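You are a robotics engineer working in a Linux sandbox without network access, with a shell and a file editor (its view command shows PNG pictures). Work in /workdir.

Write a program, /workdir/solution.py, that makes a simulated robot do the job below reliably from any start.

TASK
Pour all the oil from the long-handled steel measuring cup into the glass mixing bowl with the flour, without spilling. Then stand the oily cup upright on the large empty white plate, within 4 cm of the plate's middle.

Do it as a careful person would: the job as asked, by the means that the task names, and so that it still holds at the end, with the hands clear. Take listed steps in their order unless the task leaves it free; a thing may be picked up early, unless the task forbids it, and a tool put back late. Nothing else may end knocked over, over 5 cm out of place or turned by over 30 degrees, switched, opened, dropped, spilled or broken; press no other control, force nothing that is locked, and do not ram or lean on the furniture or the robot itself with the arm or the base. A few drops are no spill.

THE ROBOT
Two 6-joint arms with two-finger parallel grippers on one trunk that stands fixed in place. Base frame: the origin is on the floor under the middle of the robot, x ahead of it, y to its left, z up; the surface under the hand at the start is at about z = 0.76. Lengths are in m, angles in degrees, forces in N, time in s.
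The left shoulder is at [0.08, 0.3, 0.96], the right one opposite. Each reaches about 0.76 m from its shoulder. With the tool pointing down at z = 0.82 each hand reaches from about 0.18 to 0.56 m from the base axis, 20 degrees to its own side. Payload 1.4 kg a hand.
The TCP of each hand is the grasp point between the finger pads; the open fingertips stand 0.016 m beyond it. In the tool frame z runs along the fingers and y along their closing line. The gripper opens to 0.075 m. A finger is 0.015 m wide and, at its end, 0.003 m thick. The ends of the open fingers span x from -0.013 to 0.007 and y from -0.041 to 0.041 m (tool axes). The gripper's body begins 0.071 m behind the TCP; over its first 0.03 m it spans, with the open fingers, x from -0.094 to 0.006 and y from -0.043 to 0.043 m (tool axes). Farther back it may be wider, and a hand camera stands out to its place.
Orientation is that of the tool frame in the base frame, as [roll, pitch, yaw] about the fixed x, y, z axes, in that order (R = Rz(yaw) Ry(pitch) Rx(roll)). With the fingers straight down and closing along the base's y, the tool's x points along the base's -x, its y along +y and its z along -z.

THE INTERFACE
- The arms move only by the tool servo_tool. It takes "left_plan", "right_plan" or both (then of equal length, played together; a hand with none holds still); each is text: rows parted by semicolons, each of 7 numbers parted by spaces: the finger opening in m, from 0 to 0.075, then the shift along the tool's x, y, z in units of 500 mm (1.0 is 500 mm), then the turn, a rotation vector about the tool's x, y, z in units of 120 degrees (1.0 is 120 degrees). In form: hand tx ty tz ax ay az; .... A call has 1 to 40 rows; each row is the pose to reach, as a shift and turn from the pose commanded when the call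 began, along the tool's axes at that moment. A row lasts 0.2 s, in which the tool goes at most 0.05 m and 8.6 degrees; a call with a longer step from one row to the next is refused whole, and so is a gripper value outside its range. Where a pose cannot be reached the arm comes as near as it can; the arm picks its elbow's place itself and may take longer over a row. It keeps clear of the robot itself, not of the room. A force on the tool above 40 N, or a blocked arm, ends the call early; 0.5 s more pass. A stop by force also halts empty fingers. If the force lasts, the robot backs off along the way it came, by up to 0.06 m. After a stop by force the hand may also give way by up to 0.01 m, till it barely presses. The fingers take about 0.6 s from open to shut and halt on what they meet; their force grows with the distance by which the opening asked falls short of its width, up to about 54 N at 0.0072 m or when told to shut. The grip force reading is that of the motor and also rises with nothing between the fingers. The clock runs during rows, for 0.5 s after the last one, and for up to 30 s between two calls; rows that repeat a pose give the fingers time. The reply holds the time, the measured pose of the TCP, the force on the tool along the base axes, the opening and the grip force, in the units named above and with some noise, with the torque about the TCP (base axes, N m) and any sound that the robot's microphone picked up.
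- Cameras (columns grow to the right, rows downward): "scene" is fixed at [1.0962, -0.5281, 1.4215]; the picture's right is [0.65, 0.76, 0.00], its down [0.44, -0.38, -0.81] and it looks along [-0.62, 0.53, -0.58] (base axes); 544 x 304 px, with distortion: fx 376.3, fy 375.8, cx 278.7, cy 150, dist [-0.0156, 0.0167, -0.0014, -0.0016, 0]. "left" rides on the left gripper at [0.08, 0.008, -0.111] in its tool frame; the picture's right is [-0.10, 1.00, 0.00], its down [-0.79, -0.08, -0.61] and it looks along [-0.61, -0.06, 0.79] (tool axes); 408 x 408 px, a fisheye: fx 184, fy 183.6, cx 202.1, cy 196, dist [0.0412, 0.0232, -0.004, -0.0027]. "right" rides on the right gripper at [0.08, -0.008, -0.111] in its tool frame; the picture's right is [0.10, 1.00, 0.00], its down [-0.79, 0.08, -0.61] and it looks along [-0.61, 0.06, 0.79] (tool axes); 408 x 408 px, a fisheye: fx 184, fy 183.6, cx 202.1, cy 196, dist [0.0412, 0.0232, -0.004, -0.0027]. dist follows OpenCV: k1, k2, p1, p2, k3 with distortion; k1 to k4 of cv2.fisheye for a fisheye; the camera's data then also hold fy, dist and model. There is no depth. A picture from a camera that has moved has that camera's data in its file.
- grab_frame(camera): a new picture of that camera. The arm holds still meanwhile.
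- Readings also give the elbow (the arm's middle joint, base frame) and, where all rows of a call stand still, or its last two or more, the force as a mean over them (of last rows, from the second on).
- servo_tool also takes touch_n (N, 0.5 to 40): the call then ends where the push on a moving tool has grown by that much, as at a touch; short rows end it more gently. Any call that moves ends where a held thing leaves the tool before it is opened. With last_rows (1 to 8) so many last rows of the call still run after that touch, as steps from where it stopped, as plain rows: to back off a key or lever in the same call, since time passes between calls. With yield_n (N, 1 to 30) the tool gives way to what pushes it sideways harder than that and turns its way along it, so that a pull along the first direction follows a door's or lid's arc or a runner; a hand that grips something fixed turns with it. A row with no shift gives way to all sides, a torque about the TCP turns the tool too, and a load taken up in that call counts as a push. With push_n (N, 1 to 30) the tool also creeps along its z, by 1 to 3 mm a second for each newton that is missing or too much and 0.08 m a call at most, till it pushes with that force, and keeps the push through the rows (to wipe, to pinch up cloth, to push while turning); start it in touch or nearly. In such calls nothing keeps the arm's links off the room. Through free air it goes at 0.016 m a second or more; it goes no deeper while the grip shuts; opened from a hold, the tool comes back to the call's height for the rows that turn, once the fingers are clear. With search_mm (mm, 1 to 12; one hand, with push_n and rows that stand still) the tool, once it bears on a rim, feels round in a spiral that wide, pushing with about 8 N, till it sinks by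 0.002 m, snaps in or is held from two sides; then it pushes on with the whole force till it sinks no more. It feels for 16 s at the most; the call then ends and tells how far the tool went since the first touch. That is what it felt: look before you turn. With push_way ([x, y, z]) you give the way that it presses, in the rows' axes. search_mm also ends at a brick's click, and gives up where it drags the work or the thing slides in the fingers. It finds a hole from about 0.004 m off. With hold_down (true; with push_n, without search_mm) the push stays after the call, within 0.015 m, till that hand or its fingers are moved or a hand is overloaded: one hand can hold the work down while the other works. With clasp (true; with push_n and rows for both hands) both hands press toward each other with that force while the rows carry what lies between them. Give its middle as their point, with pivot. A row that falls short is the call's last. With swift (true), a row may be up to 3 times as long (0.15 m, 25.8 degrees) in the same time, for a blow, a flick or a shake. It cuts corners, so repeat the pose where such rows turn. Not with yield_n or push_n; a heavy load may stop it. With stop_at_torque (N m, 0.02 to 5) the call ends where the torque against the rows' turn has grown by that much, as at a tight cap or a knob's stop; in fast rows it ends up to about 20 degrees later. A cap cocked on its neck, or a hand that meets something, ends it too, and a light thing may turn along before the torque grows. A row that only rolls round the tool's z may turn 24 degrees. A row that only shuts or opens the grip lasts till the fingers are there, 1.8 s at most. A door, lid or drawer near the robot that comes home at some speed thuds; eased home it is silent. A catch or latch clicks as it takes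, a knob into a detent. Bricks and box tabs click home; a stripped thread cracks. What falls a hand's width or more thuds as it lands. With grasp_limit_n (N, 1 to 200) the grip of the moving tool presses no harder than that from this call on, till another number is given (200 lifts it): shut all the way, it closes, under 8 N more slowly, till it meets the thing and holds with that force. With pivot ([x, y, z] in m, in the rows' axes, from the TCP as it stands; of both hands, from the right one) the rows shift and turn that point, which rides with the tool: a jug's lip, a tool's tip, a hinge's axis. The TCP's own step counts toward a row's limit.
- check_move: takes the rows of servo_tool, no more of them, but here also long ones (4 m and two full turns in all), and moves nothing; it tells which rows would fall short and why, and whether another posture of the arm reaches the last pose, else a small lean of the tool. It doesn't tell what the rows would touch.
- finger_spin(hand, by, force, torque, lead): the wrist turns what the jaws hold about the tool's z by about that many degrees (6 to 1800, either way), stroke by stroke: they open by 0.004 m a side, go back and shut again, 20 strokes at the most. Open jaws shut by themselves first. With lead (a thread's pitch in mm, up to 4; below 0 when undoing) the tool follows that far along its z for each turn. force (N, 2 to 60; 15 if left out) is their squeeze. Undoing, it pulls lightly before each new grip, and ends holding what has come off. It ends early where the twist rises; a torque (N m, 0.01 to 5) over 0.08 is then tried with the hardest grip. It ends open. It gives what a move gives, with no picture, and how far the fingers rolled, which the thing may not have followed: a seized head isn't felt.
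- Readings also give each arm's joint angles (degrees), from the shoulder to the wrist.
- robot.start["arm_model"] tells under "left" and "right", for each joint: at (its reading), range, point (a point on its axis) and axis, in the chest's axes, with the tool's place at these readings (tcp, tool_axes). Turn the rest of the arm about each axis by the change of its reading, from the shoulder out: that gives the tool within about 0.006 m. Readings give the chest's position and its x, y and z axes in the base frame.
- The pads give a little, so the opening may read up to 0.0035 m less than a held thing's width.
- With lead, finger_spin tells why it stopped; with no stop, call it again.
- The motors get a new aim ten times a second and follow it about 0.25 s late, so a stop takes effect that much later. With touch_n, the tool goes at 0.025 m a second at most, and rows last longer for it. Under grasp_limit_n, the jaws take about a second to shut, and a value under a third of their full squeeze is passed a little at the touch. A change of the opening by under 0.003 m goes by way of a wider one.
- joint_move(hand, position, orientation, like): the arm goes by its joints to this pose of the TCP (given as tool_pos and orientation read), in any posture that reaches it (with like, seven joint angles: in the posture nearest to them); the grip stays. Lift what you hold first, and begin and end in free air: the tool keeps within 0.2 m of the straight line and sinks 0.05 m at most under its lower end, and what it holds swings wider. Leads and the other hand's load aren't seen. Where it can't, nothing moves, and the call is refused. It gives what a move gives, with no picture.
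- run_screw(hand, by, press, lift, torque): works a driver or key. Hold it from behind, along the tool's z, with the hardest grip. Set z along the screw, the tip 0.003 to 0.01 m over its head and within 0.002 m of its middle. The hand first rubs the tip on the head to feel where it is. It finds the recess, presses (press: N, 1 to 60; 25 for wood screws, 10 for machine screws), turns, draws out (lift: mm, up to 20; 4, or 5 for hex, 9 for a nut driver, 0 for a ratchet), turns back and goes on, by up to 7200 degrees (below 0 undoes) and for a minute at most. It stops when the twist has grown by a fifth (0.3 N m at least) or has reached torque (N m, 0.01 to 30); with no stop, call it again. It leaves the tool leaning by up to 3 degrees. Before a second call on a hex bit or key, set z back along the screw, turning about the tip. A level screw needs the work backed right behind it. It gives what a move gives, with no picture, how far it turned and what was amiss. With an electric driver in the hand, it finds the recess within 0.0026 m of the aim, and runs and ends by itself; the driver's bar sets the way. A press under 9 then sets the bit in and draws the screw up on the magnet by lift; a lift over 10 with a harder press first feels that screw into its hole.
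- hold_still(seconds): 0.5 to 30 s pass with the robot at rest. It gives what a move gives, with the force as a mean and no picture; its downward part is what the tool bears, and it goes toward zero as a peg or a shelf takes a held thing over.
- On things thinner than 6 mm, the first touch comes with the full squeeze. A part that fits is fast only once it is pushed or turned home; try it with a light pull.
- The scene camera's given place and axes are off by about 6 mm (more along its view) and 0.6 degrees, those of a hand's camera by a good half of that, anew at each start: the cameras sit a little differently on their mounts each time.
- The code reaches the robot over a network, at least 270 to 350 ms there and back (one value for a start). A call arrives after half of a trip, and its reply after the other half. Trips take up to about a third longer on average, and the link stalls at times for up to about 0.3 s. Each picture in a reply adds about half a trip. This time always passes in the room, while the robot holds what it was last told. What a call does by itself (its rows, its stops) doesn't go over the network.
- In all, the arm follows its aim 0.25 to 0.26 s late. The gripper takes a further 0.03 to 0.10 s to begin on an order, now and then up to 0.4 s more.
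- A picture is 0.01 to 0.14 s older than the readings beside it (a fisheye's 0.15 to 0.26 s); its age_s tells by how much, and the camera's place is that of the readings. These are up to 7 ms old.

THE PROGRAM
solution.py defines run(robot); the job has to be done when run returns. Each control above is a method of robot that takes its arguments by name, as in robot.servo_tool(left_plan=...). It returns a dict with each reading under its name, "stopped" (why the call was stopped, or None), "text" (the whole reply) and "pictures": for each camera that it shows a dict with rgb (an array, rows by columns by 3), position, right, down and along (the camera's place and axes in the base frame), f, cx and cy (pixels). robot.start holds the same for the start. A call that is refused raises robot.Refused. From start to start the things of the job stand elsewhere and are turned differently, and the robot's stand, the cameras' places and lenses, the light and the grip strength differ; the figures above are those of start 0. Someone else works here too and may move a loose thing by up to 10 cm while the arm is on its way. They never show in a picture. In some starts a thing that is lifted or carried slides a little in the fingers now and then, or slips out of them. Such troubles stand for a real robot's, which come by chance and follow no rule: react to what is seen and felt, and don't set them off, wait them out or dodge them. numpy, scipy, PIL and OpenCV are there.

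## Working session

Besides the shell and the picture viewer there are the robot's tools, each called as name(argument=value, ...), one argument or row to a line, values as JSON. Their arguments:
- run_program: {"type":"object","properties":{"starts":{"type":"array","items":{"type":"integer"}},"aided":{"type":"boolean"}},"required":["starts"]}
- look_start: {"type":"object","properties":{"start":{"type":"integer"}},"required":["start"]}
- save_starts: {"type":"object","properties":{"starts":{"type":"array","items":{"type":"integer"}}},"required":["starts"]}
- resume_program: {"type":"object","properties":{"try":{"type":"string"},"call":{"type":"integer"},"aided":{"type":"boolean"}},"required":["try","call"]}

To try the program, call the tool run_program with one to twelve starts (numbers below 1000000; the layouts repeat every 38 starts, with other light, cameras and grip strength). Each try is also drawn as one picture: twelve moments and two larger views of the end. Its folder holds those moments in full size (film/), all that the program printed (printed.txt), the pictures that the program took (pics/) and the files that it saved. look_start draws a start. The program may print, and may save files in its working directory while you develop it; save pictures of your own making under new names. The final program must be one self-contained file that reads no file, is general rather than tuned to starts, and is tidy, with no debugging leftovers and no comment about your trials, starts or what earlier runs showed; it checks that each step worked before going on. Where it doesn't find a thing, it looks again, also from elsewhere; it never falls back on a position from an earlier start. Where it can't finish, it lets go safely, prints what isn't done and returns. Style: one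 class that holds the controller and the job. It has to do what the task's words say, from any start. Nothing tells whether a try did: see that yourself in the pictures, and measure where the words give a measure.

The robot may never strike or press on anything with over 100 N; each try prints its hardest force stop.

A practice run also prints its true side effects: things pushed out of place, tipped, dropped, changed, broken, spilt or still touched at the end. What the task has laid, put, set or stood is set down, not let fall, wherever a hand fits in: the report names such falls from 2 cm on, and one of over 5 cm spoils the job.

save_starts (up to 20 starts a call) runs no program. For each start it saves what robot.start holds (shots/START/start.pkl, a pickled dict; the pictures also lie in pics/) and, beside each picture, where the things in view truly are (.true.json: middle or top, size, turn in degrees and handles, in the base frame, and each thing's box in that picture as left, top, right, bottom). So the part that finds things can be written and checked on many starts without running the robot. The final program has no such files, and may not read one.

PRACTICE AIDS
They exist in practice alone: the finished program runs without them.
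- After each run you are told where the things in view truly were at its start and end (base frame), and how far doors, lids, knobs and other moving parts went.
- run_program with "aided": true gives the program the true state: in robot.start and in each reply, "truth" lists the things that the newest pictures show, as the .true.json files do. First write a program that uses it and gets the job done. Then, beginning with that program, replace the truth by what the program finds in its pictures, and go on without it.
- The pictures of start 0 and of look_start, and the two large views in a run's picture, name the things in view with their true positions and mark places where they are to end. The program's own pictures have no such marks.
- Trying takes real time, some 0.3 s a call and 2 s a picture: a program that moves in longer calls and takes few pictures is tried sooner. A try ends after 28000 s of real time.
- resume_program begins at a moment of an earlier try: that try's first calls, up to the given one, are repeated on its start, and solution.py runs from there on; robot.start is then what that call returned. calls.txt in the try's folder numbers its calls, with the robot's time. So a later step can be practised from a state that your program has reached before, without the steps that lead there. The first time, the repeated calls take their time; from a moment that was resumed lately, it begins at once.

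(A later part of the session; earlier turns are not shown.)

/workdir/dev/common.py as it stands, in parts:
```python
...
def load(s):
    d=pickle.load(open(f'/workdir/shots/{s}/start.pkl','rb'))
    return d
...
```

```bash
cd /workdir && cat dev/p_arm.py dev/p_plan.py
```

```text
# ---------------------------------------------------------------- the arms

SIDES = ("left", "right")
BASE = {"left": np.array([0.06, 0.3, 0.96]), "right": np.array([0.06, -0.3, 0.96])}
SHOULDER_OUT, UPPER_ARM, FOREARM, WRIST = 0.02, 0.264, 0.2522, 0.074
FOREARM_RISE = 13.76
TCP_FROM_WRIST = np.array([0.044, 0.0, 0.1663])
HAND_CAMERA = np.array([0.085, 0.0, -0.117])
FINGERS_AHEAD = np.array([[0.0, 0.0, 1.0], [0.0, 1.0, 0.0], [-1.0, 0.0, 0.0]])
JOINT_LOW = np.array([-120.0, -88.0, -88.0, -88.0, -88.0, -118.0])
JOINT_HIGH = np.array([120.0, 118.0, 85.0, 88.0, 88.0, 118.0])

# Balls (x, y, z, radius) that cover the hand, in the tool's frame, and the cup, in its own.
FINGER_BALLS = np.array([[x, side * y, z, r] for side in (-1, 1) for x, y, z, r in
                         ((-0.003, 0.022, 0.008, 0.009), (-0.012, 0.026, -0.022, 0.018))])
PALM_BALLS = np.array([[x, side * y, z, r] for side in (-1, 1) for x, y, z, r in
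                       ((-0.03, 0.03, -0.056, 0.028), (-0.018, 0.022, -0.086, 0.028), (-0.07, 0.022, -0.086, 0.028))]
                      + [[-0.044, 0, -0.125, 0.036], [0.035, 0, -0.115, 0.012], [*HAND_CAMERA, 0.017]])
HAND_BALLS = np.vstack([FINGER_BALLS, PALM_BALLS])
HANDLE_BALLS = np.array([[x, 0, 0, 0.009] for x in np.linspace(0.046, HANDLE_END - 0.007, 6)])
CUP_BALLS = np.vstack([[[*(radius * heading(angle)[:2]), z, 0.002] for angle in range(0, 360, 45) for radius, z in
                        ((CUP_RADIUS, 0.0), (CUP_FOOT_RADIUS, 0.002 - CUP_HEIGHT))], HANDLE_BALLS])
CUP_COVER = np.vstack([[0, 0, -CUP_HEIGHT / 2, 0.05], HANDLE_BALLS + [0, 0, 0, 0.005]])


def moved_balls(pose, balls):
    return np.column_stack([place(pose, balls[:, :3]), balls[:, 3]])


def aim(yaw, tilt):
    """Tool orientation with the fingers leaning from straight down toward a yaw and closing level."""
    return turn("z", yaw) @ turn("y", 90.0 - np.asarray(tilt)) @ FINGERS_AHEAD


def joints_for(side, pose):
    """Joint angles for a tool pose, elbow up, and how much farther (m) the arm could stretch."""
    wrist = pose[..., :3, 3] - pose[..., :3, :3] @ TCP_FROM_WRIST - BASE[side]
    swing = bearing(wrist)
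    hand = turn("z", -swing) @ pose[..., :3, :3] @ FINGERS_AHEAD.T
    pitch = np.arctan2(-hand[..., 2, 0], hand[..., 0, 0])
    yaw = np.degrees(np.arcsin(np.clip(hand[..., 1, 0], -1, 1)))
    roll = np.degrees(np.arctan2(-hand[..., 1, 2], hand[..., 1, 1]))
    out = np.hypot(wrist[..., 0], wrist[..., 1]) - SHOULDER_OUT - WRIST * np.cos(pitch)
    rise = wrist[..., 2] + WRIST * np.sin(pitch)
    span = np.hypot(out, rise)
    at_shoulder = np.arccos(np.clip((UPPER_ARM ** 2 + span ** 2 - FOREARM ** 2) / (2 * UPPER_ARM * span), -1, 1))
    at_elbow = np.arccos(np.clip((UPPER_ARM ** 2 + FOREARM ** 2 - span ** 2) / (2 * UPPER_ARM * FOREARM), -1, 1))
    shoulder = 90 - np.degrees(np.arctan2(rise, out) + at_shoulder)
    elbow = 90 + FOREARM_RISE - np.degrees(at_elbow)
    joints = np.stack([swing, shoulder, elbow, np.degrees(pitch) - shoulder - elbow, yaw, roll], -1)
    return joints, UPPER_ARM + FOREARM - span


def arm_at(side, joints):
    """Tool pose at these joint angles, and the places of the shoulder, the elbow and the two wrist joints."""
    swing, shoulder, elbow, pitch, yaw, roll = np.moveaxis(joints, -1, 0)
    plane = turn("z", swing)
    points = [BASE[side] + SHOULDER_OUT * plane[..., 0]]
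    for length, dip in ((UPPER_ARM, shoulder - 90), (FOREARM, shoulder + elbow - FOREARM_RISE),
                        (WRIST, shoulder + elbow + pitch)):
        points.append(points[-1] + length * (plane @ turn("y", dip))[..., 0])
    rotation = plane @ turn("y", shoulder + elbow + pitch) @ turn("z", yaw) @ turn("x", roll) @ FINGERS_AHEAD
    return frame(points[-1] + rotation @ TCP_FROM_WRIST, rotation), np.stack(points, -2)


def link_balls(side, joints, per_link):
    """Middles and radii of balls along the arm's links."""
    points = arm_at(side, joints)[1]
    shares = np.linspace(0, 1, per_link + 1)[1:, None]
    middles = [points[..., k, None, :] * (1 - shares) + points[..., k + 1, None, :] * shares for k in range(3)]
    return np.concatenate(middles, -2), np.repeat([0.04, 0.04, 0.05], per_link)


def gap(middles, radii, posts):
    """Least distance from balls to upright cylinders (x, y, radius, top)."""
    least = np.inf
    for x, y, radius, top in posts:
        beside, above = np.hypot(middles[..., 0] - x, middles[..., 1] - y) - radius, middles[..., 2] - top
        distance = np.where((beside > 0) & (above > 0), np.hypot(beside, above), np.maximum(beside, above))
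        least = np.minimum(least, (distance - radii).min(-1))
    return least


def ease(side, poses, posts, grip=None, ample=0.02):
    """How comfortably the arm takes tool poses: under 0 it must not try, 1 is ample.

    The measure is the tightest of spare reach, spare joint travel and clearance from the posts and the table,
    for the arm, the hand and the cup if it is held in this grip.
    """
    joints, spare = joints_for(side, poses)
    travel = np.minimum(joints - JOINT_LOW, JOINT_HIGH - joints).min(-1)
    parts = [link_balls(side, joints, 2), (place(poses, HAND_BALLS[:, :3]), HAND_BALLS[:, 3])]
    if grip is not None:
        parts.append((place(poses @ np.linalg.inv(grip), CUP_BALLS[:, :3]), CUP_BALLS[:, 3]))
    terms = [(spare + 0.004) / 0.04, (travel - 5) / 12]
    for post in [*posts, (0.0, 0.0, 10.0, TABLE)]:
        terms += [(gap(*part, [post]) - 0.006) / (0.06 if post[3] > BOWL_TOP else ample) for part in parts]
    return np.minimum(np.min(np.broadcast_arrays(*terms), 0), 1.0)


def sweep(side, start, goal, lift=0.0, pull=0.0):
    """A path (as a function of its share, 0 to 1) that swings round the arm's base, bowed up and inward."""
    swings = [bearing(pose[:3, 3] - BASE[side]) for pose in (start, goal)]
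    pivots = [frame(BASE[side], turn("z", swing)) for swing in swings]
    straight = line(*(np.linalg.inv(pivot) @ pose for pivot, pose in zip(pivots, (start, goal))))

    def path(shares):
        bow = frame(np.sin(np.pi * shares)[:, None] * [-pull, 0, lift])
        return frame(BASE[side], turn("z", swings[0] + shares * (swings[1] - swings[0]))) @ bow @ straight(shares)
    return path


def line(start, goal):
    """The straight path between two poses, as a function of its share."""
    twist = Rotation.from_matrix(goal[:3, :3] @ start[:3, :3].T).as_rotvec()

    def path(shares):
        return frame(start[:3, 3] + shares[:, None] * (goal[:3, 3] - start[:3, 3]),
                     Rotation.from_rotvec(shares[:, None] * twist).as_matrix() @ start[:3, :3])
    return path


def shifted(pose, shift):
    return frame(shift) @ pose


def raised(side, poses, lift):
    """Poses lifted along an arc that starts straight up and bends toward the arm's base."""
    return shifted(poses, lift * UP + 2.5 * lift ** 2 * heading(bearing(BASE[side] - poses[..., :3, 3])))


# ---------------------------------------------------------------- ways to hold, pour and set down

TILTS = np.arange(26.0, 59.0, 4.0)
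RIM_TILTS = (34.0, 42.0, 50.0, 56.0, 61.0)
POUR_HEIGHT, POUR_ROLL = BOWL_TOP + 0.085, 108.0
SIGHT_LIFT, SHIFT_LIFT = 0.1, 0.04
PAST_MIDDLE = 0.021


def handle_grip(tilt):
    """Tool pose in the cup's frame that pinches the handle by its edges, coming from its end."""
    return frame([0.082, 0.0, -0.008], aim(180.0, tilt))


def rim_grip(yaw, tilt, hand):
    """Tool pose in the cup's frame that pinches its wall, to the tool's left (hand 1) or right (-1) of its middle."""
    return frame((CUP_RADIUS - 0.003) * heading(yaw + 90.0 * hand) + 0.005 * heading(yaw) - 0.009 * UP, aim(yaw, tilt))


def by_handle(grip):
    return np.linalg.norm(grip[:2, 3]) > CUP_RADIUS + 0.015


def standing(xy, yaw, rim=RIM):
    """Pose of the upright cup."""
    return frame(at_height(xy, rim), turn("z", yaw))


def pick_ease(side, tool, posts, lift):
    """Ease of coming down to a tool pose and of lifting from it."""
    return np.minimum(ease(side, tool, posts), ease(side, raised(side, tool, lift), posts))


def pouring(bowl, ways, shares):
    """Cup poses along a pour, which rolls it about its handle with the lip over the bowl.

    A way is (yaw, side of the roll, swing while it rolls, nose-up pitch at first, offset along, offset across).
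    """
    yaw, side, swing, pitch, along, across = np.moveaxis(np.asarray(ways)[..., None, :], -1, 0)
    offset = along[..., None] * heading(yaw) + (across + 0.012 * side)[..., None] * heading(yaw + 90)
    return frame(at_height(bowl, POUR_HEIGHT) + offset, turn("z", yaw + swing * (shares - 0.5))
                 @ turn("y", pitch * (1 - shares)) @ turn("x", side * POUR_ROLL * shares))


def best_pour(side, grip, bowl, posts):
    """(ease, way) of the best way to pour."""
    homeward = bearing(BASE[side][:2] - bowl)
    ways = np.array(list(itertools.product(homeward + np.arange(-30, 31, 10), (-1, 1), (-20, 0, 20), (0, 10),
                                           (-0.015, 0.0, 0.015, 0.03), (-0.018, 0.0, 0.018))))
    values = ease(side, pouring(bowl, ways, np.linspace(0, 1, 4)) @ grip, posts, grip).min(1)
    best = np.argmax(np.minimum(values, 0.8) - np.sum((ways[:, 2:] / [100, 50, 0.05, 0.05]) ** 2, 1))
    return values[best], ways[best]


def best_stand(side, grip, plate, posts):
    """(ease, cup pose) of the best way to stand the cup on the plate, with cup and handle astride its middle."""
    aside = np.arange(-60, 61, 10)
    yaws = bearing(BASE[side][:2] - plate) + aside
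    cups = standing(plate - PAST_MIDDLE * heading(yaws)[:, :2], yaws, PLATE_FLOOR + CUP_HEIGHT)
    values = pick_ease(side, cups @ grip, posts, 0.07)
    best = np.argmax(values - np.abs(aside) / 600)
    return values[best], cups[best]


def handle_ease(side, cups, posts, afterwards):
    """For cup poses and each tilt, the ease of taking the handle and of what is to follow in that grip."""
    return np.minimum(pick_ease(side, cups[..., None, :, :] @ handle_grip(TILTS), posts, SIGHT_LIFT), afterwards)


def shift_grips(side, cup, posts):
    """(ease, grip) for the ways in which this hand can take the cup just to move it."""
    outward = bearing(cup[:3, 3] - BASE[side]) - bearing(cup[:3, 0])
    grips = list(handle_grip(TILTS[::2]))
    for aside, tilt, hand in itertools.product(range(-70, 71, 10), RIM_TILTS, (-1, 1)):
        grip = rim_grip(outward + aside, tilt, hand)
        spans = np.linalg.norm(place(grip, HAND_BALLS[:, :3])[:, None] - HANDLE_BALLS[:, :3], axis=-1)
        if (spans - HAND_BALLS[:, 3:] - HANDLE_BALLS[:, 3]).min() > 0.012:
            grips.append(grip)
    values = pick_ease(side, cup @ np.array(grips), posts, SIGHT_LIFT)
    return [(value, grip) for value, grip in zip(values, grips) if value >= 0]


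def best_shift(side, grips, targets, worth, posts):
    """(score, grip, target) of the best way to set the cup down at one of the targets, given what each is worth."""
    best = (-np.inf, None, None)
    for taking, grip in grips:
        moving = np.minimum(taking, pick_ease(side, targets @ grip, posts, SHIFT_LIFT + 0.015))
        scores = np.where(moving < 0, -np.inf, worth + np.minimum(moving, 0.5) + 0.5 * by_handle(grip))
        if scores.max() > best[0]:
            best = (scores.max(), grip, targets[np.argmax(scores)])
    return best
```

```bash
cd /workdir && cat dev/p_job.py dev/p_dev.py dev/build.sh dev/logs.py dev/tr.sh
```

```text
# ---------------------------------------------------------------- the job

# For each thing: how it is found, the least score that counts, and the room it takes (radius, top).
THINGS = {"plate": (plate_score, 0.45, PLATE_RADIUS, PLATE_TOP), "bowl": (flour_score, 0.55, BOWL_RADIUS, BOWL_TOP),
          "dish": (dish_score, 0.2, DISH_RADIUS, DISH_TOP), "bottle": (cap_score, 0.35, BOTTLE_RADIUS, BOTTLE_TOP)}
PARKED = {"left": frame([0.33, 0.42, 1.08], aim(20, 30)), "right": frame([0.33, -0.42, 1.08], aim(-20, 30))}
OPEN = 0.042


class Job:
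    """Moves the arms, keeps track of the things on the table and works through the task."""

    def __init__(self, robot):
        self.robot = robot
        self.reading = robot.start
        self.opening = {side: OPEN for side in SIDES}
        self.sag = {side: 0.0 for side in SIDES}            # how far each hand truly lies above its reading
        self.twist = {side: np.eye(3) for side in SIDES}    # how it is truly turned from its reading
        self.scene_shift = np.zeros(3)                      # brings the scene camera into line with the hand
        self.things = {}
        self.cup = None                                     # its pose while it stands
        self.side = self.grip = None                        # the hand that holds it, and that hand's pose on it
        self.poured = False

    # ---- moving

    def read_pose(self, side):
        angles = self.reading[f"{side}_orientation"]
        return frame(self.reading[f"{side}_tool_pos"], Rotation.from_euler("xyz", angles, degrees=True).as_matrix())

    def pose(self, side):
        """The tool's true pose, as far as it is known."""
        return frame(self.sag[side] * UP) @ self.read_pose(side) @ frame(np.zeros(3), self.twist[side])

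    def play(self, side, poses):
        """One call of the arm. Its rows count from the measured pose, so each call makes up for the lag so far."""
        read = frame(-self.sag[side] * UP) @ poses @ frame(np.zeros(3), self.twist[side].T)
        steps = np.linalg.inv(self.read_pose(side)) @ read
        rows = np.column_stack([np.full(len(steps), self.opening[side]), steps[:, :3, 3] / 0.5,
                                Rotation.from_matrix(steps[:, :3, :3]).as_rotvec(degrees=True) / 120])
        plan = "; ".join(" ".join(f"{number:.5f}" for number in row) for row in rows)
        self.reading = self.robot.servo_tool(**{f"{side}_plan": plan})
        if self.reading["stopped"]:
            raise InterruptedError(f"the {side} arm was stopped: {self.reading['stopped']}")

    def follow(self, side, path, speed, legs=1):
        """Go along a path at up to this speed (m/s), in legs that each start and end gently."""
        for first, last in itertools.pairwise(np.linspace(0, 1, legs + 1)):
            off = np.linalg.inv(path(np.array([first]))[0]) @ self.pose(side)

            def leg(shares):
                return path(first + shares * (last - first)) @ line(off, np.eye(4))(shares)

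            samples = leg(np.linspace(0, 1, 21))
            distance, degrees = apart(samples[:-1], samples[1:])
            seconds = 20 * 1.5 * max(distance.max(), degrees.max() / 200) / speed
            shares = np.linspace(0, 1, int(np.clip(np.ceil(seconds / 0.2), 2, 39)) + 1)[1:]
            self.play(side, leg(np.append(shares ** 2 * (3 - 2 * shares), 1.0)))

    def settle(self, side, goal, within=0.003, tries=4):
        """Work the soft joints up to a pose close by."""
        for _ in range(tries):
            distance, degrees = apart(self.pose(side), goal)
            if distance < within and degrees < 500 * within:
                return
            self.follow(side, line(self.pose(side), goal), 0.06)

    def go(self, side, goal, speed, within=0.003):
        self.follow(side, line(self.pose(side), goal), speed)
        self.settle(side, goal, within)

    def travel(self, side, goal, within=0.004):
        """Swing to a pose along the bow that keeps best clear of everything."""
        grip = self.grip if side == self.side else None
        start, posts = self.pose(side), self.posts()
        bows = list(itertools.product((0, 0.02, 0.05, 0.1, 0.16), (0, 0.04, 0.09, 0.15)))
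        paths = [sweep(side, start, goal, *bow) for bow in bows]
        values = np.array([ease(side, path(np.linspace(0.06, 0.94, 23)), posts, grip, 0.05).min() for path in paths])
        best = np.argmax(values - np.sum(bows, 1))
        if values[best] < -0.5:
            raise RuntimeError(f"the {side} arm has no clear way")
        distance, degrees = apart(start, goal)
        speed = 0.2 if grip is None else 0.14 if self.poured else 0.1
        self.follow(side, paths[best], speed, 1 + int((distance + degrees / 400 + sum(bows[best])) / 0.3))
        self.settle(side, goal, within)

    def set_fingers(self, side, opening):
        self.opening[side] = opening
        self.play(side, np.array([self.pose(side)] * 5))

    def rise(self, side):
        """Lift the hand above everything on the table; it leans forward so that its camera goes straight up."""
        hand, leaning = shifted(self.pose(side), 0.05 * UP), aim(0, 35)
        self.follow(side, line(self.pose(side), hand), 0.1)
        above = at_height(hand[:3, 3] + (hand[:3, :3] - leaning) @ HAND_CAMERA, PARKED[side][2, 3])
        self.follow(side, line(hand, frame(above, leaning)), 0.2)

    def park(self, side):
        """Take the empty hand out of the cameras' way."""
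        if apart(self.pose(side), PARKED[side])[0] > 0.04:
            self.travel(side, PARKED[side], 0.02)

    # ---- seeing

    def posts(self):
        posts = [(*xy, *THINGS[name][2:]) for name, xy in self.things.items()]
        return posts

    def robot_balls(self):
        """Balls that cover both arms and the cup if it is held."""
        balls = []
        for side in SIDES:
            middles, radii = link_balls(side, joints_for(side, self.read_pose(side))[0], 8)
            balls += [np.column_stack([middles, radii + 0.01]), moved_balls(self.pose(side), HAND_BALLS)]
        if self.grip is not None:
            balls.append(moved_balls(self.pose(self.side) @ np.linalg.inv(self.grip), CUP_COVER))
        return np.vstack(balls)

    def look(self, camera):
        """A new picture, with the camera's place corrected, its colours balanced and the robot masked."""
        picture = dict(self.robot.grab_frame(camera=camera)["pictures"][camera])
        correction = frame(self.scene_shift) if camera == "scene" else self.pose(camera) @ np.linalg.inv(self.read_pose(camera))
        picture["position"] = place(correction, np.array([picture["position"]]))[0]
        for axis in ("right", "down", "along"):
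            picture[axis] = correction[:3, :3] @ picture[axis]
        return dict(picture, colours=balanced(picture), hidden=covered(picture, self.robot_balls()))

    def survey(self):
        """Look over the table. Notes where the things are, and returns the names of those that it saw."""
        self.scene = self.look("scene")
        seen = set()
        for name, (score, least, *_) in THINGS.items():
            xy = peak(score(self.scene), least)
            if xy is not None:
                self.things[name] = xy
                seen.add(name)
        return seen

    def find_cup(self, picture):
        """Pose of the cup if it is seen standing on the table or on the plate, else None."""
        rim = RIM
        xy = peak(mouth_score(picture, rim), 0.45)
        if xy is not None and "plate" in self.things and np.linalg.norm(xy - self.things["plate"]) < PLATE_RADIUS:
            rim = PLATE_FLOOR + CUP_HEIGHT
            xy = peak(mouth_score(picture, rim), 0.4)
        if xy is None:
            return None
        yaws = np.arange(-180, 180, 1.5)
        return standing(xy, yaws[np.argmax(handle_score(picture, at_height(xy, rim), yaws))], rim)

    def sight_cup(self, side, reach):
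        """Fix the standing cup in the hand's camera. As it stands level at a known height, that shows the hand's error."""
        hand, known = self.pose(side), self.cup

        def doubt(poses):
            return 0.003 * ((np.linalg.norm(poses[..., :2, 2], axis=-1) / 0.05) ** 2
                            + ((poses[..., 2, 3] - known[2, 3]) / 0.015) ** 2
                            + (wrap(bearing(poses[..., :3, 0]) - bearing(known[:3, 0])) / 5) ** 2)

        seen, match = fit_cup(self.look(side), known, reach, doubt)
        if match < 0.55:
            return False
        level = Rotation.align_vectors([UP], [seen[:3, 2]])[0].as_matrix()
        middle = hand[:3, 3] + level @ (seen[:3, 3] - hand[:3, 3])
        self.twist[side] = self.read_pose(side)[:3, :3].T @ level @ hand[:3, :3]
        self.sag[side] += known[2, 3] - middle[2]
        self.cup = standing(middle, bearing(level @ seen[:3, 0]), known[2, 3])
        shift = self.cup[:3, 3] - known[:3, 3]
        self.scene_shift += shift
        self.things = {name: xy + shift[:2] for name, xy in self.things.items()}
        return True

    # ---- planning

    def prospects(self):
        """For each hand and tilt of the handle grip, the ease of the rest of the job, or else of its next step."""
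        posts, grips = self.posts(), handle_grip(TILTS)
        stand = np.array([[best_stand(side, grip, self.things["plate"], posts)[0] for grip in grips] for side in SIDES])
        if self.poured:
            return dict(zip(SIDES, stand))
        pour = np.array([[best_pour(side, grip, self.things["bowl"], posts)[0] for grip in grips] for side in SIDES])
        both = np.minimum(pour, stand)
        return dict(zip(SIDES, both if both.max() > 0.1 else pour))

    def resting_places(self, cup, radius):
        """Poses on bare cloth round the cup's present place, and what each is worth for taking it up again."""
        posts, prospects = self.posts(), self.prospects()
        spots = GRID[::10, ::10][clutter(self.scene, moved_balls(cup, CUP_COVER))[::10, ::10] < 0.1]
        spots = spots[np.linalg.norm(spots - cup[:2, 3], axis=1) < radius]
        spots = spots[gap(at_height(spots, TABLE)[:, None], CUP_RADIUS + 0.025, posts) > 0]
        if not len(spots):
            raise RuntimeError("there is no free place to set the cup down")
        targets = standing(spots[:, None], np.arange(-180, 180, 10.0)).reshape(-1, 4, 4)
        value = np.max([handle_ease(side, targets, posts, prospects[side]).max(-1) for side in SIDES], 0)
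        distance, degrees = apart(cup, targets)
        return targets, np.minimum(value, 0.6) - 1.5 * distance - degrees / 600

    def choose_grip(self):
        """(hand, grip): by the handle if the job can go on from there, else so as to move the cup to where it can."""
        posts, prospects = self.posts(), self.prospects()
        values = np.array([handle_ease(side, self.cup, posts, prospects[side]) for side in SIDES])
        hand, tilt = np.unravel_index(np.argmax(values), values.shape)
        if values.max() > 0.1:
            return SIDES[hand], handle_grip(TILTS[tilt])
        targets, worth = self.resting_places(self.cup, 0.13)
        shifts = {side: best_shift(side, shift_grips(side, self.cup, posts), targets, worth, posts) for side in SIDES}
        side = max(SIDES, key=lambda name: shifts[name][0])
        if shifts[side][1] is None:
            raise RuntimeError("neither hand can reach the cup")
        return side, shifts[side][1]

    # ---- the steps

    def take(self, side, grip):
        """Sight the cup from above, come down on it, pinch it and lift it. Without a good hold, the hand backs off."""
        self.travel(side, raised(side, self.cup @ grip, SIGHT_LIFT), 0.01)
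        if not self.sight_cup(side, 0.045):
            return
        self.go(side, raised(side, self.cup @ grip, 0.075), 0.08, 0.005)
        if not self.sight_cup(side, 0.012):
            return
        tool = self.cup @ grip
        self.go(side, raised(side, tool, 0.025), 0.06, 0.004)
        self.go(side, tool, 0.04)
        self.set_fingers(side, 0.0)
        low, high = (0.013, 0.021) if by_handle(grip) else (0.002, 0.013)
        if low < self.reading[f"{side}_opening"] < high:
            self.side, self.grip = side, grip
            self.go(side, raised(side, tool, SHIFT_LIFT + 0.01), 0.04, 0.006)
        else:
            self.let_go(side)

    def let_go(self, side):
        """Open the fingers and take the hand up off the cup."""
        self.side = self.grip = None
        self.set_fingers(side, OPEN)
        self.go(side, raised(side, self.pose(side), SIGHT_LIFT), 0.08, 0.015)

    def lower(self, target):
        """Let the cup down in small steps until the hand no longer follows because the cup stands."""
        side, tool = self.side, target @ self.grip
        self.go(side, raised(side, tool, 0.022), 0.04, 0.004)
        shortfall = 0.0
        for _ in range(16):
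            before = self.pose(side)[2, 3]
            step = frame(at_height(tool[:3, 3], before - 0.005), tool[:3, :3])
            self.follow(side, line(self.pose(side), step), 0.03)
            after = self.pose(side)[2, 3]
            shortfall = max(0.0, shortfall + 0.0035 - (before - after))
            if shortfall > (0.004 if after < tool[2, 3] + 0.012 else 0.016) or after < tool[2, 3] - 0.015:
                break

    def set_aside(self):
        """Stand the cup on the table where a hand can go on with it."""
        side, cup = self.side, self.pose(self.side) @ np.linalg.inv(self.grip)
        targets, worth = self.resting_places(cup, 0.3 if by_handle(self.grip) else 0.14)
        target = best_shift(side, [(1.0, self.grip)], targets, worth, self.posts())[2]
        if target is None:
            raise RuntimeError("there is no place in reach to set the cup down")
        self.travel(side, raised(side, target @ self.grip, SHIFT_LIFT + 0.005), 0.006)
        self.lower(target)
        self.let_go(side)

    def pour(self):
        """Carry the cup over the bowl and, once the bowl is seen to be still there, empty it."""
        side, grip, bowl = self.side, self.grip, self.things["bowl"]
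        value, way = best_pour(side, grip, bowl, self.posts())
        if value < 0:
            return self.set_aside()

        def rolling(first, last):
            return lambda shares: pouring(bowl, way, first + shares * (last - first)) @ grip

        ready = rolling(0, 1)(np.zeros(1))[0]
        self.travel(side, raised(side, ready, 0.025), 0.01)
        if "bowl" not in self.survey() or np.linalg.norm(self.things["bowl"] - bowl) > 0.015:
            return
        self.go(side, ready, 0.06, 0.008)
        self.follow(side, rolling(0, 0.3), 0.08, 3)
        self.settle(side, rolling(0.3, 1)(np.zeros(1))[0], 0.005)
        self.follow(side, rolling(0.3, 1), 0.05, 6)
        self.settle(side, rolling(1, 1)(np.zeros(1))[0], 0.005, 2)
        self.reading = self.robot.hold_still(seconds=4.0)
        self.follow(side, rolling(1, 0), 0.1, 6)
        self.poured = True
        self.go(side, raised(side, ready, 0.025), 0.08, 0.01)

    def set_on_plate(self):
        """Carry the cup over the plate and, once the plate is seen to be still there, set it down."""
        side, grip, plate = self.side, self.grip, self.things["plate"]
        value, target = best_stand(side, grip, plate, self.posts())
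        if value < 0:
            return self.set_aside()
        self.travel(side, raised(side, target @ grip, 0.07), 0.006)
        if "plate" not in self.survey() or np.linalg.norm(self.things["plate"] - plate) > 0.015:
            return
        self.lower(target)
        self.let_go(side)

    def on_plate(self):
        ends = place(self.cup, np.array([[0, 0, 0], [(HANDLE_END - CUP_RADIUS) / 2, 0, 0]]))
        return np.linalg.norm(ends[:, :2] - self.things["plate"], axis=1).max() < 0.035

    def advance(self):
        """Do the next step that the state of things calls for. True once the job is seen to be done."""
        if self.grip is None:
            for side in SIDES:
                self.park(side)
            self.survey()
            self.cup = self.find_cup(self.scene)
            if self.cup is None or not {"bowl", "plate"} <= set(self.things):
                raise RuntimeError("not found")
            if self.poured and self.on_plate():
                return True
            self.take(*self.choose_grip())
            return False
        self.survey()
        if not by_handle(self.grip):
            self.set_aside()
        elif not self.poured:
            self.pour()
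        else:
            self.set_on_plate()
        return False

    def run(self):
        try:
            for side in SIDES:
                self.rise(side)
            for _ in range(12):
                try:
                    if self.advance():
                        print("Done: the oil is in the bowl and the cup stands on the plate.")
                        return
                except InterruptedError as stop:
                    print(stop)
                    self.let_go(self.side or "left")
            raise RuntimeError("too many attempts")
        except RuntimeError as trouble:
            print("Not done:", trouble)


def run(robot):
    Job(robot).run()


# ================= DEV ONLY
import pickle, traceback, time
np.set_printoptions(precision=1, suppress=True, linewidth=200)
LOG = []; STACK = []; OUT = []; EXTRA = True
def say(*a): OUT.append(' '.join(str(x) for x in a))
class Rec:
    def __init__(s, r): s.r = r; s.start = r.start; s.Refused = r.Refused; s.last = r.start; s.job = None; s.n = 0; s.truth = {}
    def __getattr__(s, name):
        def call(**kw):
            o = getattr(s.r, name)(**kw); s.n += 1
            if 'time_s' in o and 'left_tool_pos' in o: s.last = o
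            for t in o.get('truth', []): s.truth[t['name']] = t
            j = s.job
            LOG.append(dict(n=s.n, call=name, kw=kw, out=o, last={k: v for k, v in s.last.items() if k not in ('pictures', 'arm_model')}, stack=list(STACK),
                            state=pickle.loads(pickle.dumps({k: v for k, v in vars(j).items() if k not in ('robot', 'reading', 'scene')}))))
            if o.get('stopped'): say('  STOP', s.n, o['text'][:400])
            return o
        return call
def true_cup(job):
    c = job.robot.truth.get('measuring cup')
    return f"TRUE {np.array(c['centre'])*1e3} yaw {c['yaw']} tilt {c['tilt']} h {np.array(c['handles'][0])*1e3}" if c else ''
def wrapm(name, after=None, before=None):
    f = getattr(Job, name)
    def g(self, *a, **k):
        STACK.append(name)
        if before: before(self, *a)
        try: r = f(self, *a, **k)
        finally: STACK.pop()
        if after: after(self, r, *a)
        return r
    setattr(Job, name, g)
def head(self): return f"{self.robot.n:3d} t{self.reading['time_s']:.0f} {'/'.join(STACK[1:])}"
def a_play(self, r, side, poses):
    P = self.pose(side); G = poses[-1]
    say(head(self), side[0], len(poses), 'pos', P[:3, 3] * 1e3, 'err', (P - G)[:3, 3] * 1e3, Rotation.from_matrix(P[:3, :3] @ G[:3, :3].T).as_rotvec(degrees=True), 'op %.1f' % (1e3 * self.reading[side + '_opening']), 'F', self.reading[side + '_wrist_force'])
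def a_survey(self, r, *a): say(head(self), 'survey', {k: (v * 1e3).round().tolist() for k, v in self.things.items()}, 'missing', set(THINGS) - set(r), true_cup(self))
def a_sight(self, r, side, *a): say(head(self), 'sight', r, 'cup', self.cup[:3, 3] * 1e3, '%.1f' % bearing(self.cup[:3, 0]), 'sag %.1f' % (1e3 * self.sag[side]), 'twist', Rotation.from_matrix(self.twist[side]).as_rotvec(degrees=True), 'shift', self.scene_shift * 1e3, true_cup(self))
def a_find(self, r, *a): say(head(self), 'find_cup', None if r is None else (r[:3, 3] * 1e3, bearing(r[:3, 0])))
def b_take(self, side, grip): 
    t = self.cup @ grip; m = f"take {side} {'handle' if by_handle(grip) else 'rim'} az {bearing(t[:3, 2]):.0f} tilt {np.degrees(np.arccos(-t[2, 2])):.0f}"; say(head(self), m); print(m, end='; ')
def snap(self, *a):
    if EXTRA and self.side:
        STACK.append('snap'); self.robot.grab_frame(camera=self.side); self.robot.grab_frame(camera='scene'); STACK.pop()
        c = self.pose(self.side) @ np.linalg.inv(self.grip)
        say(head(self), 'snap believed', place(c, np.array([[.0435, 0, -.026]]))[0] * 1e3, '%.0f' % bearing(c[:3, 0]), 'tilt %.0f' % np.degrees(np.arccos(min(1, c[2, 2]))), true_cup(self))
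_fit = fit_cup
def fit_cup(*a, **k):
    r = _fit(*a, **k); say('      match %.2f' % r[1]); return r
for n in [n for n in vars(Job) if not n.startswith('_') and n not in ('run', 'pose', 'read_pose', 'posts', 'robot_balls')]:
    wrapm(n, dict(play=a_play, survey=a_survey, sight_cup=a_sight, find_cup=a_find, travel=lambda s, r, side, *a: snap(s) if side == s.side else 0, take=snap, lower=snap, pour=snap, let_go=lambda s, r, side: s.robot.grab_frame(camera=side)).get(n), dict(take=b_take).get(n))
def run(robot):
    rec = Rec(robot); job = Job(rec); rec.job = job
    LOG.append(dict(n=0, call='start', out=robot.start))
    try: job.run()
    except Exception: say(traceback.format_exc()); print(traceback.format_exc()[-600:])
    finally:
        pickle.dump(LOG, open('log.pkl', 'wb')); open('trace.txt', 'w').write('\n'.join(OUT))
#!/bin/bash
# build.sh [dev]  -> /workdir/solution.py
cd /workdir/dev; cat p_head.py p_scene.py p_fit.py p_arm.py p_plan.py p_job.py > ../solution.py
[ "$1" = dev ] && cat p_dev.py >> ../solution.py
python3 -c "import ast;ast.parse(open('/workdir/solution.py').read())"; wc -l ../solution.py
import pickle,numpy as np,cv2,glob,os
def L(run): return pickle.load(open(f'/workdir/runs/{run}/log.pkl','rb'))
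def pic(e): return list(e['out']['pictures'].values())[0]
def tcup(e):
    c=[t for t in e['out'].get('truth',[]) if t['name']=='measuring cup']; return c[0] if c else None
def zoom(p,c,r,S=400,flip=None):
    k=S/(2*r); M=np.array([[k,0,-k*(c[0]-r)],[0,k,-k*(c[1]-r)]]); im=cv2.warpAffine(np.ascontiguousarray(p['rgb'][...,::-1]),M,(S,S),flags=cv2.INTER_CUBIC)
    return np.ascontiguousarray(im[::-1,::-1]) if p['model']=='fisheye' else im
def label(im,t):
    im=np.ascontiguousarray(im); cv2.putText(im,t,(3,14),0,.45,(0,0,0),3); cv2.putText(im,t,(3,14),0,.45,(0,255,255),1); return im
def sheet(I,n=4,f='/workdir/out/a.png'):
    I=list(I)+[0*I[0]]*(-len(I)%n); cv2.imwrite(f,np.vstack([np.hstack(I[k:k+n]) for k in range(0,len(I),n)]))
exec(''.join(open('/workdir/dev/'+f).read() for f in ('p_head.py','p_scene.py','p_fit.py','p_arm.py','p_plan.py')))
np.set_printoptions(precision=1,suppress=True,linewidth=200)
def cupzoom(e,run='',r=None,S=400):
    p=pic(e); c=tcup(e)
    px=project(p,np.array([c['centre']]))[0] if c else np.array([200,150])
    return label(zoom(p,px,r or (90 if p['model']=='fisheye' else 45),S),f"{run} {e['n']} {'/'.join(e['stack'][1:])}")
def frames(l): return [e for e in l[1:] if e['call']=='grab_frame']
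def readpose(last,side): return frame(last[side+'_tool_pos'],Rotation.from_euler('xyz',last[side+'_orientation'],degrees=True).as_matrix())
def truecup(c): return standing(np.array(c['centre'])-.0435*heading(c['yaw']),c['yaw'],c['foot_top_z'][1])
def sights(pat='0[1-9]*'):
    out=[]
    for f in sorted(glob.glob(f'/workdir/runs/{pat}/log.pkl')):
        run=f.split('/')[-2]
        for e in frames(L(run)):
            if 'sight_cup' in e['stack'] and tcup(e):
                p=dict(pic(e)); p['colours']=balanced(p); side=e['kw']['camera']
                out.append(dict(run=run,n=e['n'],p=p,side=side,hand=readpose(e['last'],side),cup=truecup(tcup(e)),e=e))
    return out
def overlay(p,pose,r=60,S=400,curves=None):
    c=project(p,place(pose,np.array([[.02,0,-.015]])))[0]; k=S/(2*r)
    M=np.array([[k,0,-k*(c[0]-r)],[0,k,-k*(c[1]-r)]]); im=cv2.warpAffine(np.ascontiguousarray(p['rgb'][...,::-1]),M,(S,S),flags=cv2.INTER_CUBIC)
    for w,pts in curves or cup_outline((np.array(p['position'])-pose[:3,3])@pose[:3,:3]):
        for q in project(p,place(pose,pts)): cv2.circle(im,tuple(int(round(v)) for v in M@[*q,1]),1,(0,0,255),-1)
    return np.ascontiguousarray(im[::-1,::-1]) if p['model']=='fisheye' else im
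#!/bin/bash
# tr.sh run [from to]: compact trace
f=/workdir/runs/$1/trace.txt
if [ -n "$2" ]; then awk -v a=$2 -v b=$3 '{n=$1+0} ($1 ~ /^[0-9]+$/){cur=n} (cur>=a && cur<=b)' $f | sed -E 's/ F \[.*//; s/ +/ /g; s/\/follow//' | cut -c1-200
else grep -E "sight|snap|find_cup|STOP|match|take take|set_fingers|Error|held" $f | sed -E 's/ F \[.*//; s/ +/ /g; s/np.float64//; s/array//; s/ h \[.*//' | cut -c1-190; fi
```

```bash
cd /workdir && ls runs runs/010* | head -80; cat dev/t_fit1.py dev/t_plan.py dev/common.py; cat shots/0/*.true.json 2>/dev/null | head -c 100; ls shots/0 shots/0/pics
```

```text
runs:
003_start7
004_start7
005_start0
009_start7
010_start0
010_start1
010_start10
010_start11
010_start33
010_start37
010_start5
010_start6

runs/010_start0:
calls.txt
film
film.png
log.pkl
pics
printed.txt
solution.py
trace.txt

runs/010_start1:
calls.txt
film
film.png
log.pkl
pics
printed.txt
solution.py
trace.txt

runs/010_start10:
calls.txt
film
film.png
log.pkl
pics
printed.txt
solution.py
trace.txt

runs/010_start11:
calls.txt
film
film.png
log.pkl
pics
printed.txt
solution.py
trace.txt

runs/010_start33:
calls.txt
film
film.png
log.pkl
pics
printed.txt
solution.py
trace.txt

runs/010_start37:
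calls.txt
film
film.png
log.pkl
pics
printed.txt
solution.py
trace.txt

runs/010_start5:
calls.txt
film
film.png
log.pkl
pics
from logs import *
import sys
S=sights('010*'); I=[]
for s in S:
    known=s['cup']
    def doubt(poses):
        return 0.003 * ((np.linalg.norm(poses[..., :2, 2], axis=-1) / 0.05) ** 2 + ((poses[..., 2, 3] - known[2, 3]) / 0.015) ** 2 + (wrap(bearing(poses[..., :3, 0]) - bearing(known[:3, 0])) / 5) ** 2)
    T,m=fit_cup(s['p'],known,.045,doubt)
    A=turn('z',bearing(s['hand'][:3,2]))
    print(s['run'][4:],s['n'],s['side'][0],'%.2f'%m,'d',(T[:3,3]-known[:3,3])@A*1e3,'rot',Rotation.from_matrix(T[:3,:3]@known[:3,:3].T).as_rotvec(degrees=True)@A,'camh %.0f'%(1e3*(s['p']['position'][2]-.812)))
    I.append(label(overlay(s['p'],T,55,330),f"{s['run'][4:]} {s['n']} {m:.2f}"))
sheet(I[:30],6); sheet(I[30:],6,'/workdir/out/b.png')
import time,sys
exec(''.join(open(f).read() for f in ('p_head.py','p_scene.py','p_arm.py','p_plan.py')))
from common import *
np.set_printoptions(precision=2,suppress=True,linewidth=200)
for s in [int(a) for a in sys.argv[1:]] or range(38):
    t0=time.time()
    c=named(s,'measuring cup'); C=np.array(c['centre'])-.0435*heading(c['yaw']); cup=standing(C,c['yaw'])
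    g=lambda n:np.array(named(s,n)['centre'][:2]) if named(s,n) else np.array([.9,.07])
    bowl,plate=g('glass mixing bowl'),g('side plate')
    posts=[(*bowl,BOWL_RADIUS,BOWL_TOP),(*plate,PLATE_RADIUS,PLATE_TOP),(*g('plate'),DISH_RADIUS,DISH_TOP),(*g('oil bottle'),BOTTLE_RADIUS,BOTTLE_TOP)]
    aft={};out=f'{s}'
    for h in SIDES:
        po=[best_pour(h,handle_grip(t),bowl,posts) for t in TILTS]; st=[best_stand(h,handle_grip(t),plate,posts) for t in TILTS]
        aft[h]=np.minimum([p[0] for p in po],[p[0] for p in st]); v=handle_ease(h,cup,posts,aft[h]); k=np.argmax(aft[h]) if v.max()<0 else v.argmax()
        if aft[h].max()>0: out+=f' | {h} v {v.max():.2f} tilt {TILTS[k]:.0f} pour {po[k][0]:.2f} {po[k][1]*[1,1,1,1,100,100]} st {st[k][0]:.2f} all {np.array([p[0] for p in po[4:]])}'
    p=load(s)['pictures']['scene']; p=dict(p,colours=balanced(p),hidden=np.zeros(p['rgb'].shape[:2],np.uint8))
    cl=clutter(p,np.c_[place(cup,np.vstack([[0,0,-.026],HANDLE_BALLS[:,:3]])),[.05]+[.015]*6])
    for it in range(3):
        if max(handle_ease(h,cup,posts,aft[h]).max() for h in SIDES)>0.1: break
        spots=GRID[::10,::10]; ok=(cl[::10,::10]<.1)&(np.linalg.norm(spots-cup[:2,3],axis=-1)<.13); spots=spots[ok]
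        spots=spots[gap(at_height(spots,TABLE)[:,None],np.array([CUP_RADIUS+.02]),posts)>0]; yaws=np.arange(-180,180,10.)
        T=standing(spots[:,None],yaws).reshape(-1,4,4)
        worth=np.minimum(np.max([handle_ease(h,T,posts,aft[h]).max(-1) for h in SIDES],0),.6)-1.5*np.linalg.norm(T[:,:2,3]-cup[:2,3],axis=1)-np.abs(wrap(bearing(T[:,:3,0])-bearing(cup[:3,0])))/600
        b=max([(*best_shift(h,shift_grips(h,cup,posts),T,worth,posts),h) for h in SIDES],key=lambda b:b[0])
        if b[1] is None: out+=' NO SHIFT'; break
        tool=cup@b[1]
        out+=f'\n     {len(spots)} shift {b[3]} {by_handle(b[1])} {b[0]:.2f} az {bearing(tool[:3,2]):.0f} tilt {np.degrees(np.arccos(-tool[2,2])):.0f} by {(b[2][:2,3]-cup[:2,3])*100} yaw {bearing(cup[:3,0]):.0f}->{bearing(b[2][:3,0]):.0f} take {pick_ease(b[3],tool,posts,.05):.2f} put {pick_ease(b[3],b[2]@b[1],posts,.05):.2f}'; cup=b[2]
        out+=f' then {max(handle_ease(h,cup,posts,aft[h]).max() for h in SIDES):.2f}'
    print(out,f'{time.time()-t0:.1f}s',flush=True)
import pickle, json, numpy as np, cv2, glob, os
def load(s):
    d=pickle.load(open(f'/workdir/shots/{s}/start.pkl','rb'))
    return d
def truth(s,cam=None):
    out={}
    L=[]
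    for c in (['scene','left','right'] if cam is None else [cam]):
        for t in json.load(open(f'/workdir/shots/{s}/pics/000_{c}.true.json'))['things']:
            k=(t['name'],tuple(t['centre']))
            if k not in out: out[k]=t; L.append(t)
    return L
def named(s,n):
    for t in truth(s):
        if t['name']==n: return t
shots/0:
pics
start.pkl

shots/0/pics:
000_left.json
000_left.png
000_left.true.json
000_right.json
000_right.png
000_right.true.json
000_scene.json
000_scene.png
000_scene.true.json
```

View /workdir/start0/pics/000_scene.png

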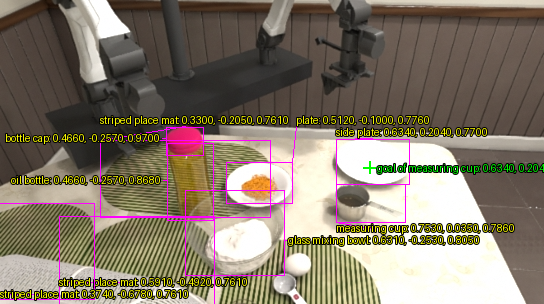

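```bash
cd /workdir/dev && time python3 t_fit1.py; cat ../shots/0/pics/000_scene.true.json | python3 -c "
import json,sys
d=json.load(sys.stdin)
for t in d['things']: print(t)
print({k:v for k,v in d.items() if k!='things'})"
```

```text
start0 11 l 0.80 d [-3.1 -8.7 11.6] rot [-0.2  1.  -3.2] camh 89
start0 13 l 0.78 d [-2.  -8.7 10.9] rot [-0.2  0.7 -2.7] camh 75
start0 51 l 0.62 d [ 0.7 -5.1 10.4] rot [ 0.8 -1.3  0.5] camh 153
start0 54 l 0.59 d [ 36.7   6.5 -45. ] rot [-0.1  9.1  0. ] camh 115
start0 90 l 0.66 d [ 4.6 -1.7  4.3] rot [ 3.5 -0.5  0.4] camh 109
start0 93 l 0.61 d [ 6.5 -2.6  3.2] rot [ 4.4 -1.3 -0. ] camh 75
start1 10 l 0.53 d [-10.1  -5.2   8.3] rot [ 2.   2.5 -2. ] camh 88
start1 16 l 0.60 d [-8.3 -5.1  7.7] rot [ 1.9  2.3 -1.7] camh 90
start1 18 l 0.56 d [ 54.7 -49.9  33.7] rot [-7.6  2.3  8.4] camh 83
start10 11 l 0.76 d [ 0.4 -2.1  8.1] rot [ 3.7  0.9 -1.6] camh 91
start10 13 l 0.75 d [25.2 -0.2 -0.2] rot [ 6.5 -2.9  0.1] camh 78
start10 32 l 0.70 d [-8.6 -3.7 10.3] rot [ 2.2  0.9 -0.2] camh 78
start10 34 l 0.70 d [-7.7 -2.6 10.3] rot [ 1.8  0.6 -0.5] camh 77
start11 12 l 0.61 d [-7.6 -6.9 -5.1] rot [-1.2  0.2  3.5] camh 103
start11 15 l 0.64 d [-8.1 -4.7 -5.8] rot [-2.6  0.9  2.6] camh 68
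start11 51 l 0.57 d [-14.9 -11.6   2.7] rot [-3.1  2.6  1.5] camh 101
start11 53 l 0.56 d [-15.1 -10.5   3.1] rot [-3.2  2.7 -1. ] camh 88
start11 91 l 0.65 d [ -6.9 -10.2  -1.5] rot [-2.4  0.8  0.7] camh 108
start11 93 l 0.58 d [ 67.8 -53.   -0.6] rot [-2.2 -1.1 -3.2] camh 83
start33 11 r 0.72 d [ -1.2  -5.4 -10.1] rot [-3.3  3.1 -1.2] camh 124
start33 17 r 0.74 d [ 3.4  5.5 -4.9] rot [-3.9  2.9 -2.1] camh 97
start33 40 r 0.76 d [ 4.5  4.2 18.2] rot [ 0.1  1.  -1.5] camh 125
start33 44 r 0.74 d [-0.6 -5.9 -8.9] rot [-2.6  4.5 -1.8] camh 113
start33 93 l 0.58 d [ 8.1  5.3 13. ] rot [ 5.8 -2.6 -1.5] camh 105
start33 95 l 0.51 d [23.3  8.3  4.1] rot [ 5.1 -6.2  4.2] camh 87
start33 103 l 0.58 d [ 8.4  5.5 15.9] rot [ 5.3 -3.  -0. ] camh 114
start33 105 l 0.51 d [15.2  5.7  9.8] rot [ 7.2 -3.8  1.7] camh 80
start33 113 l 0.59 d [ 4.1 -0.3 20. ] rot [ 4.6 -3.5 -9.7] camh 103
start33 115 l 0.55 d [ 3.9  3.3 17.6] rot [ 4.6 -3.6  0. ] camh 88
start33 147 l 0.62 d [ 9.3  2.5 19.8] rot [ 6.4 -2.3 -2.3] camh 103
start33 150 l 0.49 d [-15.9 -20.4 -28.9] rot [ 0.4 -1.6  1. ] camh 76
start33 158 l 0.56 d [ 8.   1.2 21.4] rot [ 5.6 -1.2 -1.5] camh 91
start33 161 l 0.53 d [ 90.3 -55.   15.8] rot [-1.  -1.7 -5.5] camh 71
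start33 169 l 0.60 d [ 8.7  1.2 21.6] rot [ 6.2 -1.3 -1.8] camh 95
start33 172 l 0.53 d [ 80.1 -53.2  18.1] rot [ 0.5 -1.5 -5.5] camh 72
start33 180 l 0.61 d [ 9.7  1.3 21.1] rot [ 5.8 -1.5 -1.8] camh 97
start33 183 l 0.53 d [ 92.  -56.   15.5] rot [-1.5 -1.9 -5.5] camh 72
start33 191 l 0.62 d [ 9.4  1.3 20.7] rot [ 6.1 -2.6 -2.2] camh 97
start33 194 l 0.50 d [ -9.6 -28.6 -36.4] rot [ 1.5 -2.5 -3.2] camh 67
start37 12 r 0.75 d [-0.5  1.9 10.9] rot [ 1.3 -1.  -0. ] camh 118
start37 15 r 0.71 d [-2.4 -2.5 11.8] rot [ 1.5 -0.1 -0.1] camh 99
start37 54 l 0.70 d [-9.8 -5.4 -0.1] rot [-1.9  0.8  2.4] camh 104
start37 56 l 0.72 d [-17.7  -3.3   2.9] rot [-2.2  1.9  7.5] camh 87
start5 12 l 0.76 d [-10.2   3.5 -13.4] rot [-3.6  3.2 -3.9] camh 80
start5 16 l 0.77 d [ -5.2   7.9 -13.1] rot [-3.7  2.3 -2.4] camh 44
start5 63 l 0.64 d [-17.1  -3.3  -3.8] rot [-4.6 -0.3  1.7] camh 110
start5 66 l 0.61 d [-20.   -0.5  -2. ] rot [-3.5 -0.1  1.2] camh 90
start5 88 l 0.60 d [-8.1 -3.9 -8.2] rot [-1.8  0.5  1. ] camh 97
start5 91 l 0.54 d [ -5.2  -0.4 -11.4] rot [-1.1  0.4  0.9] camh 59
start5 99 l 0.62 d [-8.7 -2.8 -9.6] rot [-2.   1.   1.4] camh 85
start5 101 l 0.56 d [ -4.6  -1.2 -11.6] rot [-0.5  0.3  0.9] camh 64
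start5 109 l 0.61 d [ -6.8  -2.8 -10.6] rot [-1.3  0.4  1.6] camh 87
start5 111 l 0.55 d [ -7.2  -1.3 -11. ] rot [-1.2  0.8  0.7] camh 62
start6 11 l 0.70 d [ 30.2  -0.4 -18. ] rot [ 1.5 -1.6  2. ] camh 80
start6 13 l 0.67 d [ 19.9   2.2 -10.8] rot [ 1.5 -1.1  1.5] camh 31
start6 74 l 0.59 d [-1.8 -2.4 -7.2] rot [-0.5 -0.6  3.4] camh 71
start6 77 l 0.59 d [ 32.3   0.2 -16.9] rot [ 2.2 -1.3  1.1] camh 53
{'name': 'measuring cup', 'centre': [0.753, 0.035, 0.786], 'size': [0.165, 0.078, 0.052], 'yaw': 16.0, 'tilt': 0, 'foot_top_z': [0.76, 0.812], 'handles': [[0.799, 0.049, 0.81]], 'box': [336, 184, 405, 222]}
{'name': 'glass mixing bowl', 'centre': [0.631, -0.253, 0.805], 'size': [0.202, 0.199, 0.089], 'yaw': 135.0, 'tilt': 0, 'foot_top_z': [0.761, 0.85], 'box': [185, 190, 284, 275]}
{'name': 'side plate', 'centre': [0.634, 0.204, 0.77], 'size': [0.2, 0.197, 0.02], 'yaw': -142.0, 'tilt': 0, 'foot_top_z': [0.76, 0.78], 'box': [336, 139, 409, 184]}
{'name': 'striped place mat', 'centre': [0.33, -0.205, 0.761], 'size': [0.455, 0.31, 0.001], 'yaw': -137.0, 'tilt': 0, 'foot_top_z': [0.76, 0.761], 'box': [100, 140, 270, 217]}
{'name': 'oil bottle', 'centre': [0.466, -0.257, 0.868], 'size': [0.084, 0.084, 0.214], 'yaw': 135.0, 'tilt': 0, 'foot_top_z': [0.761, 0.975], 'box': [167, 143, 213, 220]}
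{'name': 'bottle cap', 'centre': [0.466, -0.257, 0.97], 'size': [0.075, 0.075, 0.024], 'yaw': 135.0, 'tilt': 0, 'foot_top_z': [0.958, 0.982], 'box': [166, 127, 203, 155]}
{'name': 'plate', 'centre': [0.512, -0.1, 0.776], 'size': [0.169, 0.169, 0.03], 'yaw': 135.0, 'tilt': 0, 'foot_top_z': [0.761, 0.791], 'box': [226, 162, 292, 203]}
{'name': 'striped place mat', 'centre': [0.591, -0.492, 0.761], 'size': [0.455, 0.31, 0.001], 'yaw': 135.0, 'tilt': 0, 'foot_top_z': [0.76, 0.761], 'box': [59, 216, 214, 308]}
{'name': 'striped place mat', 'centre': [0.374, -0.678, 0.761], 'size': [0.455, 0.31, 0.002], 'yaw': 135.0, 'tilt': 0, 'foot_top_z': [0.76, 0.763], 'box': [-2, 203, 94, 299]}
{'time_s': 0.0}
real	1m3.662s
user	0m54.882s
sys	0m1.903s
```

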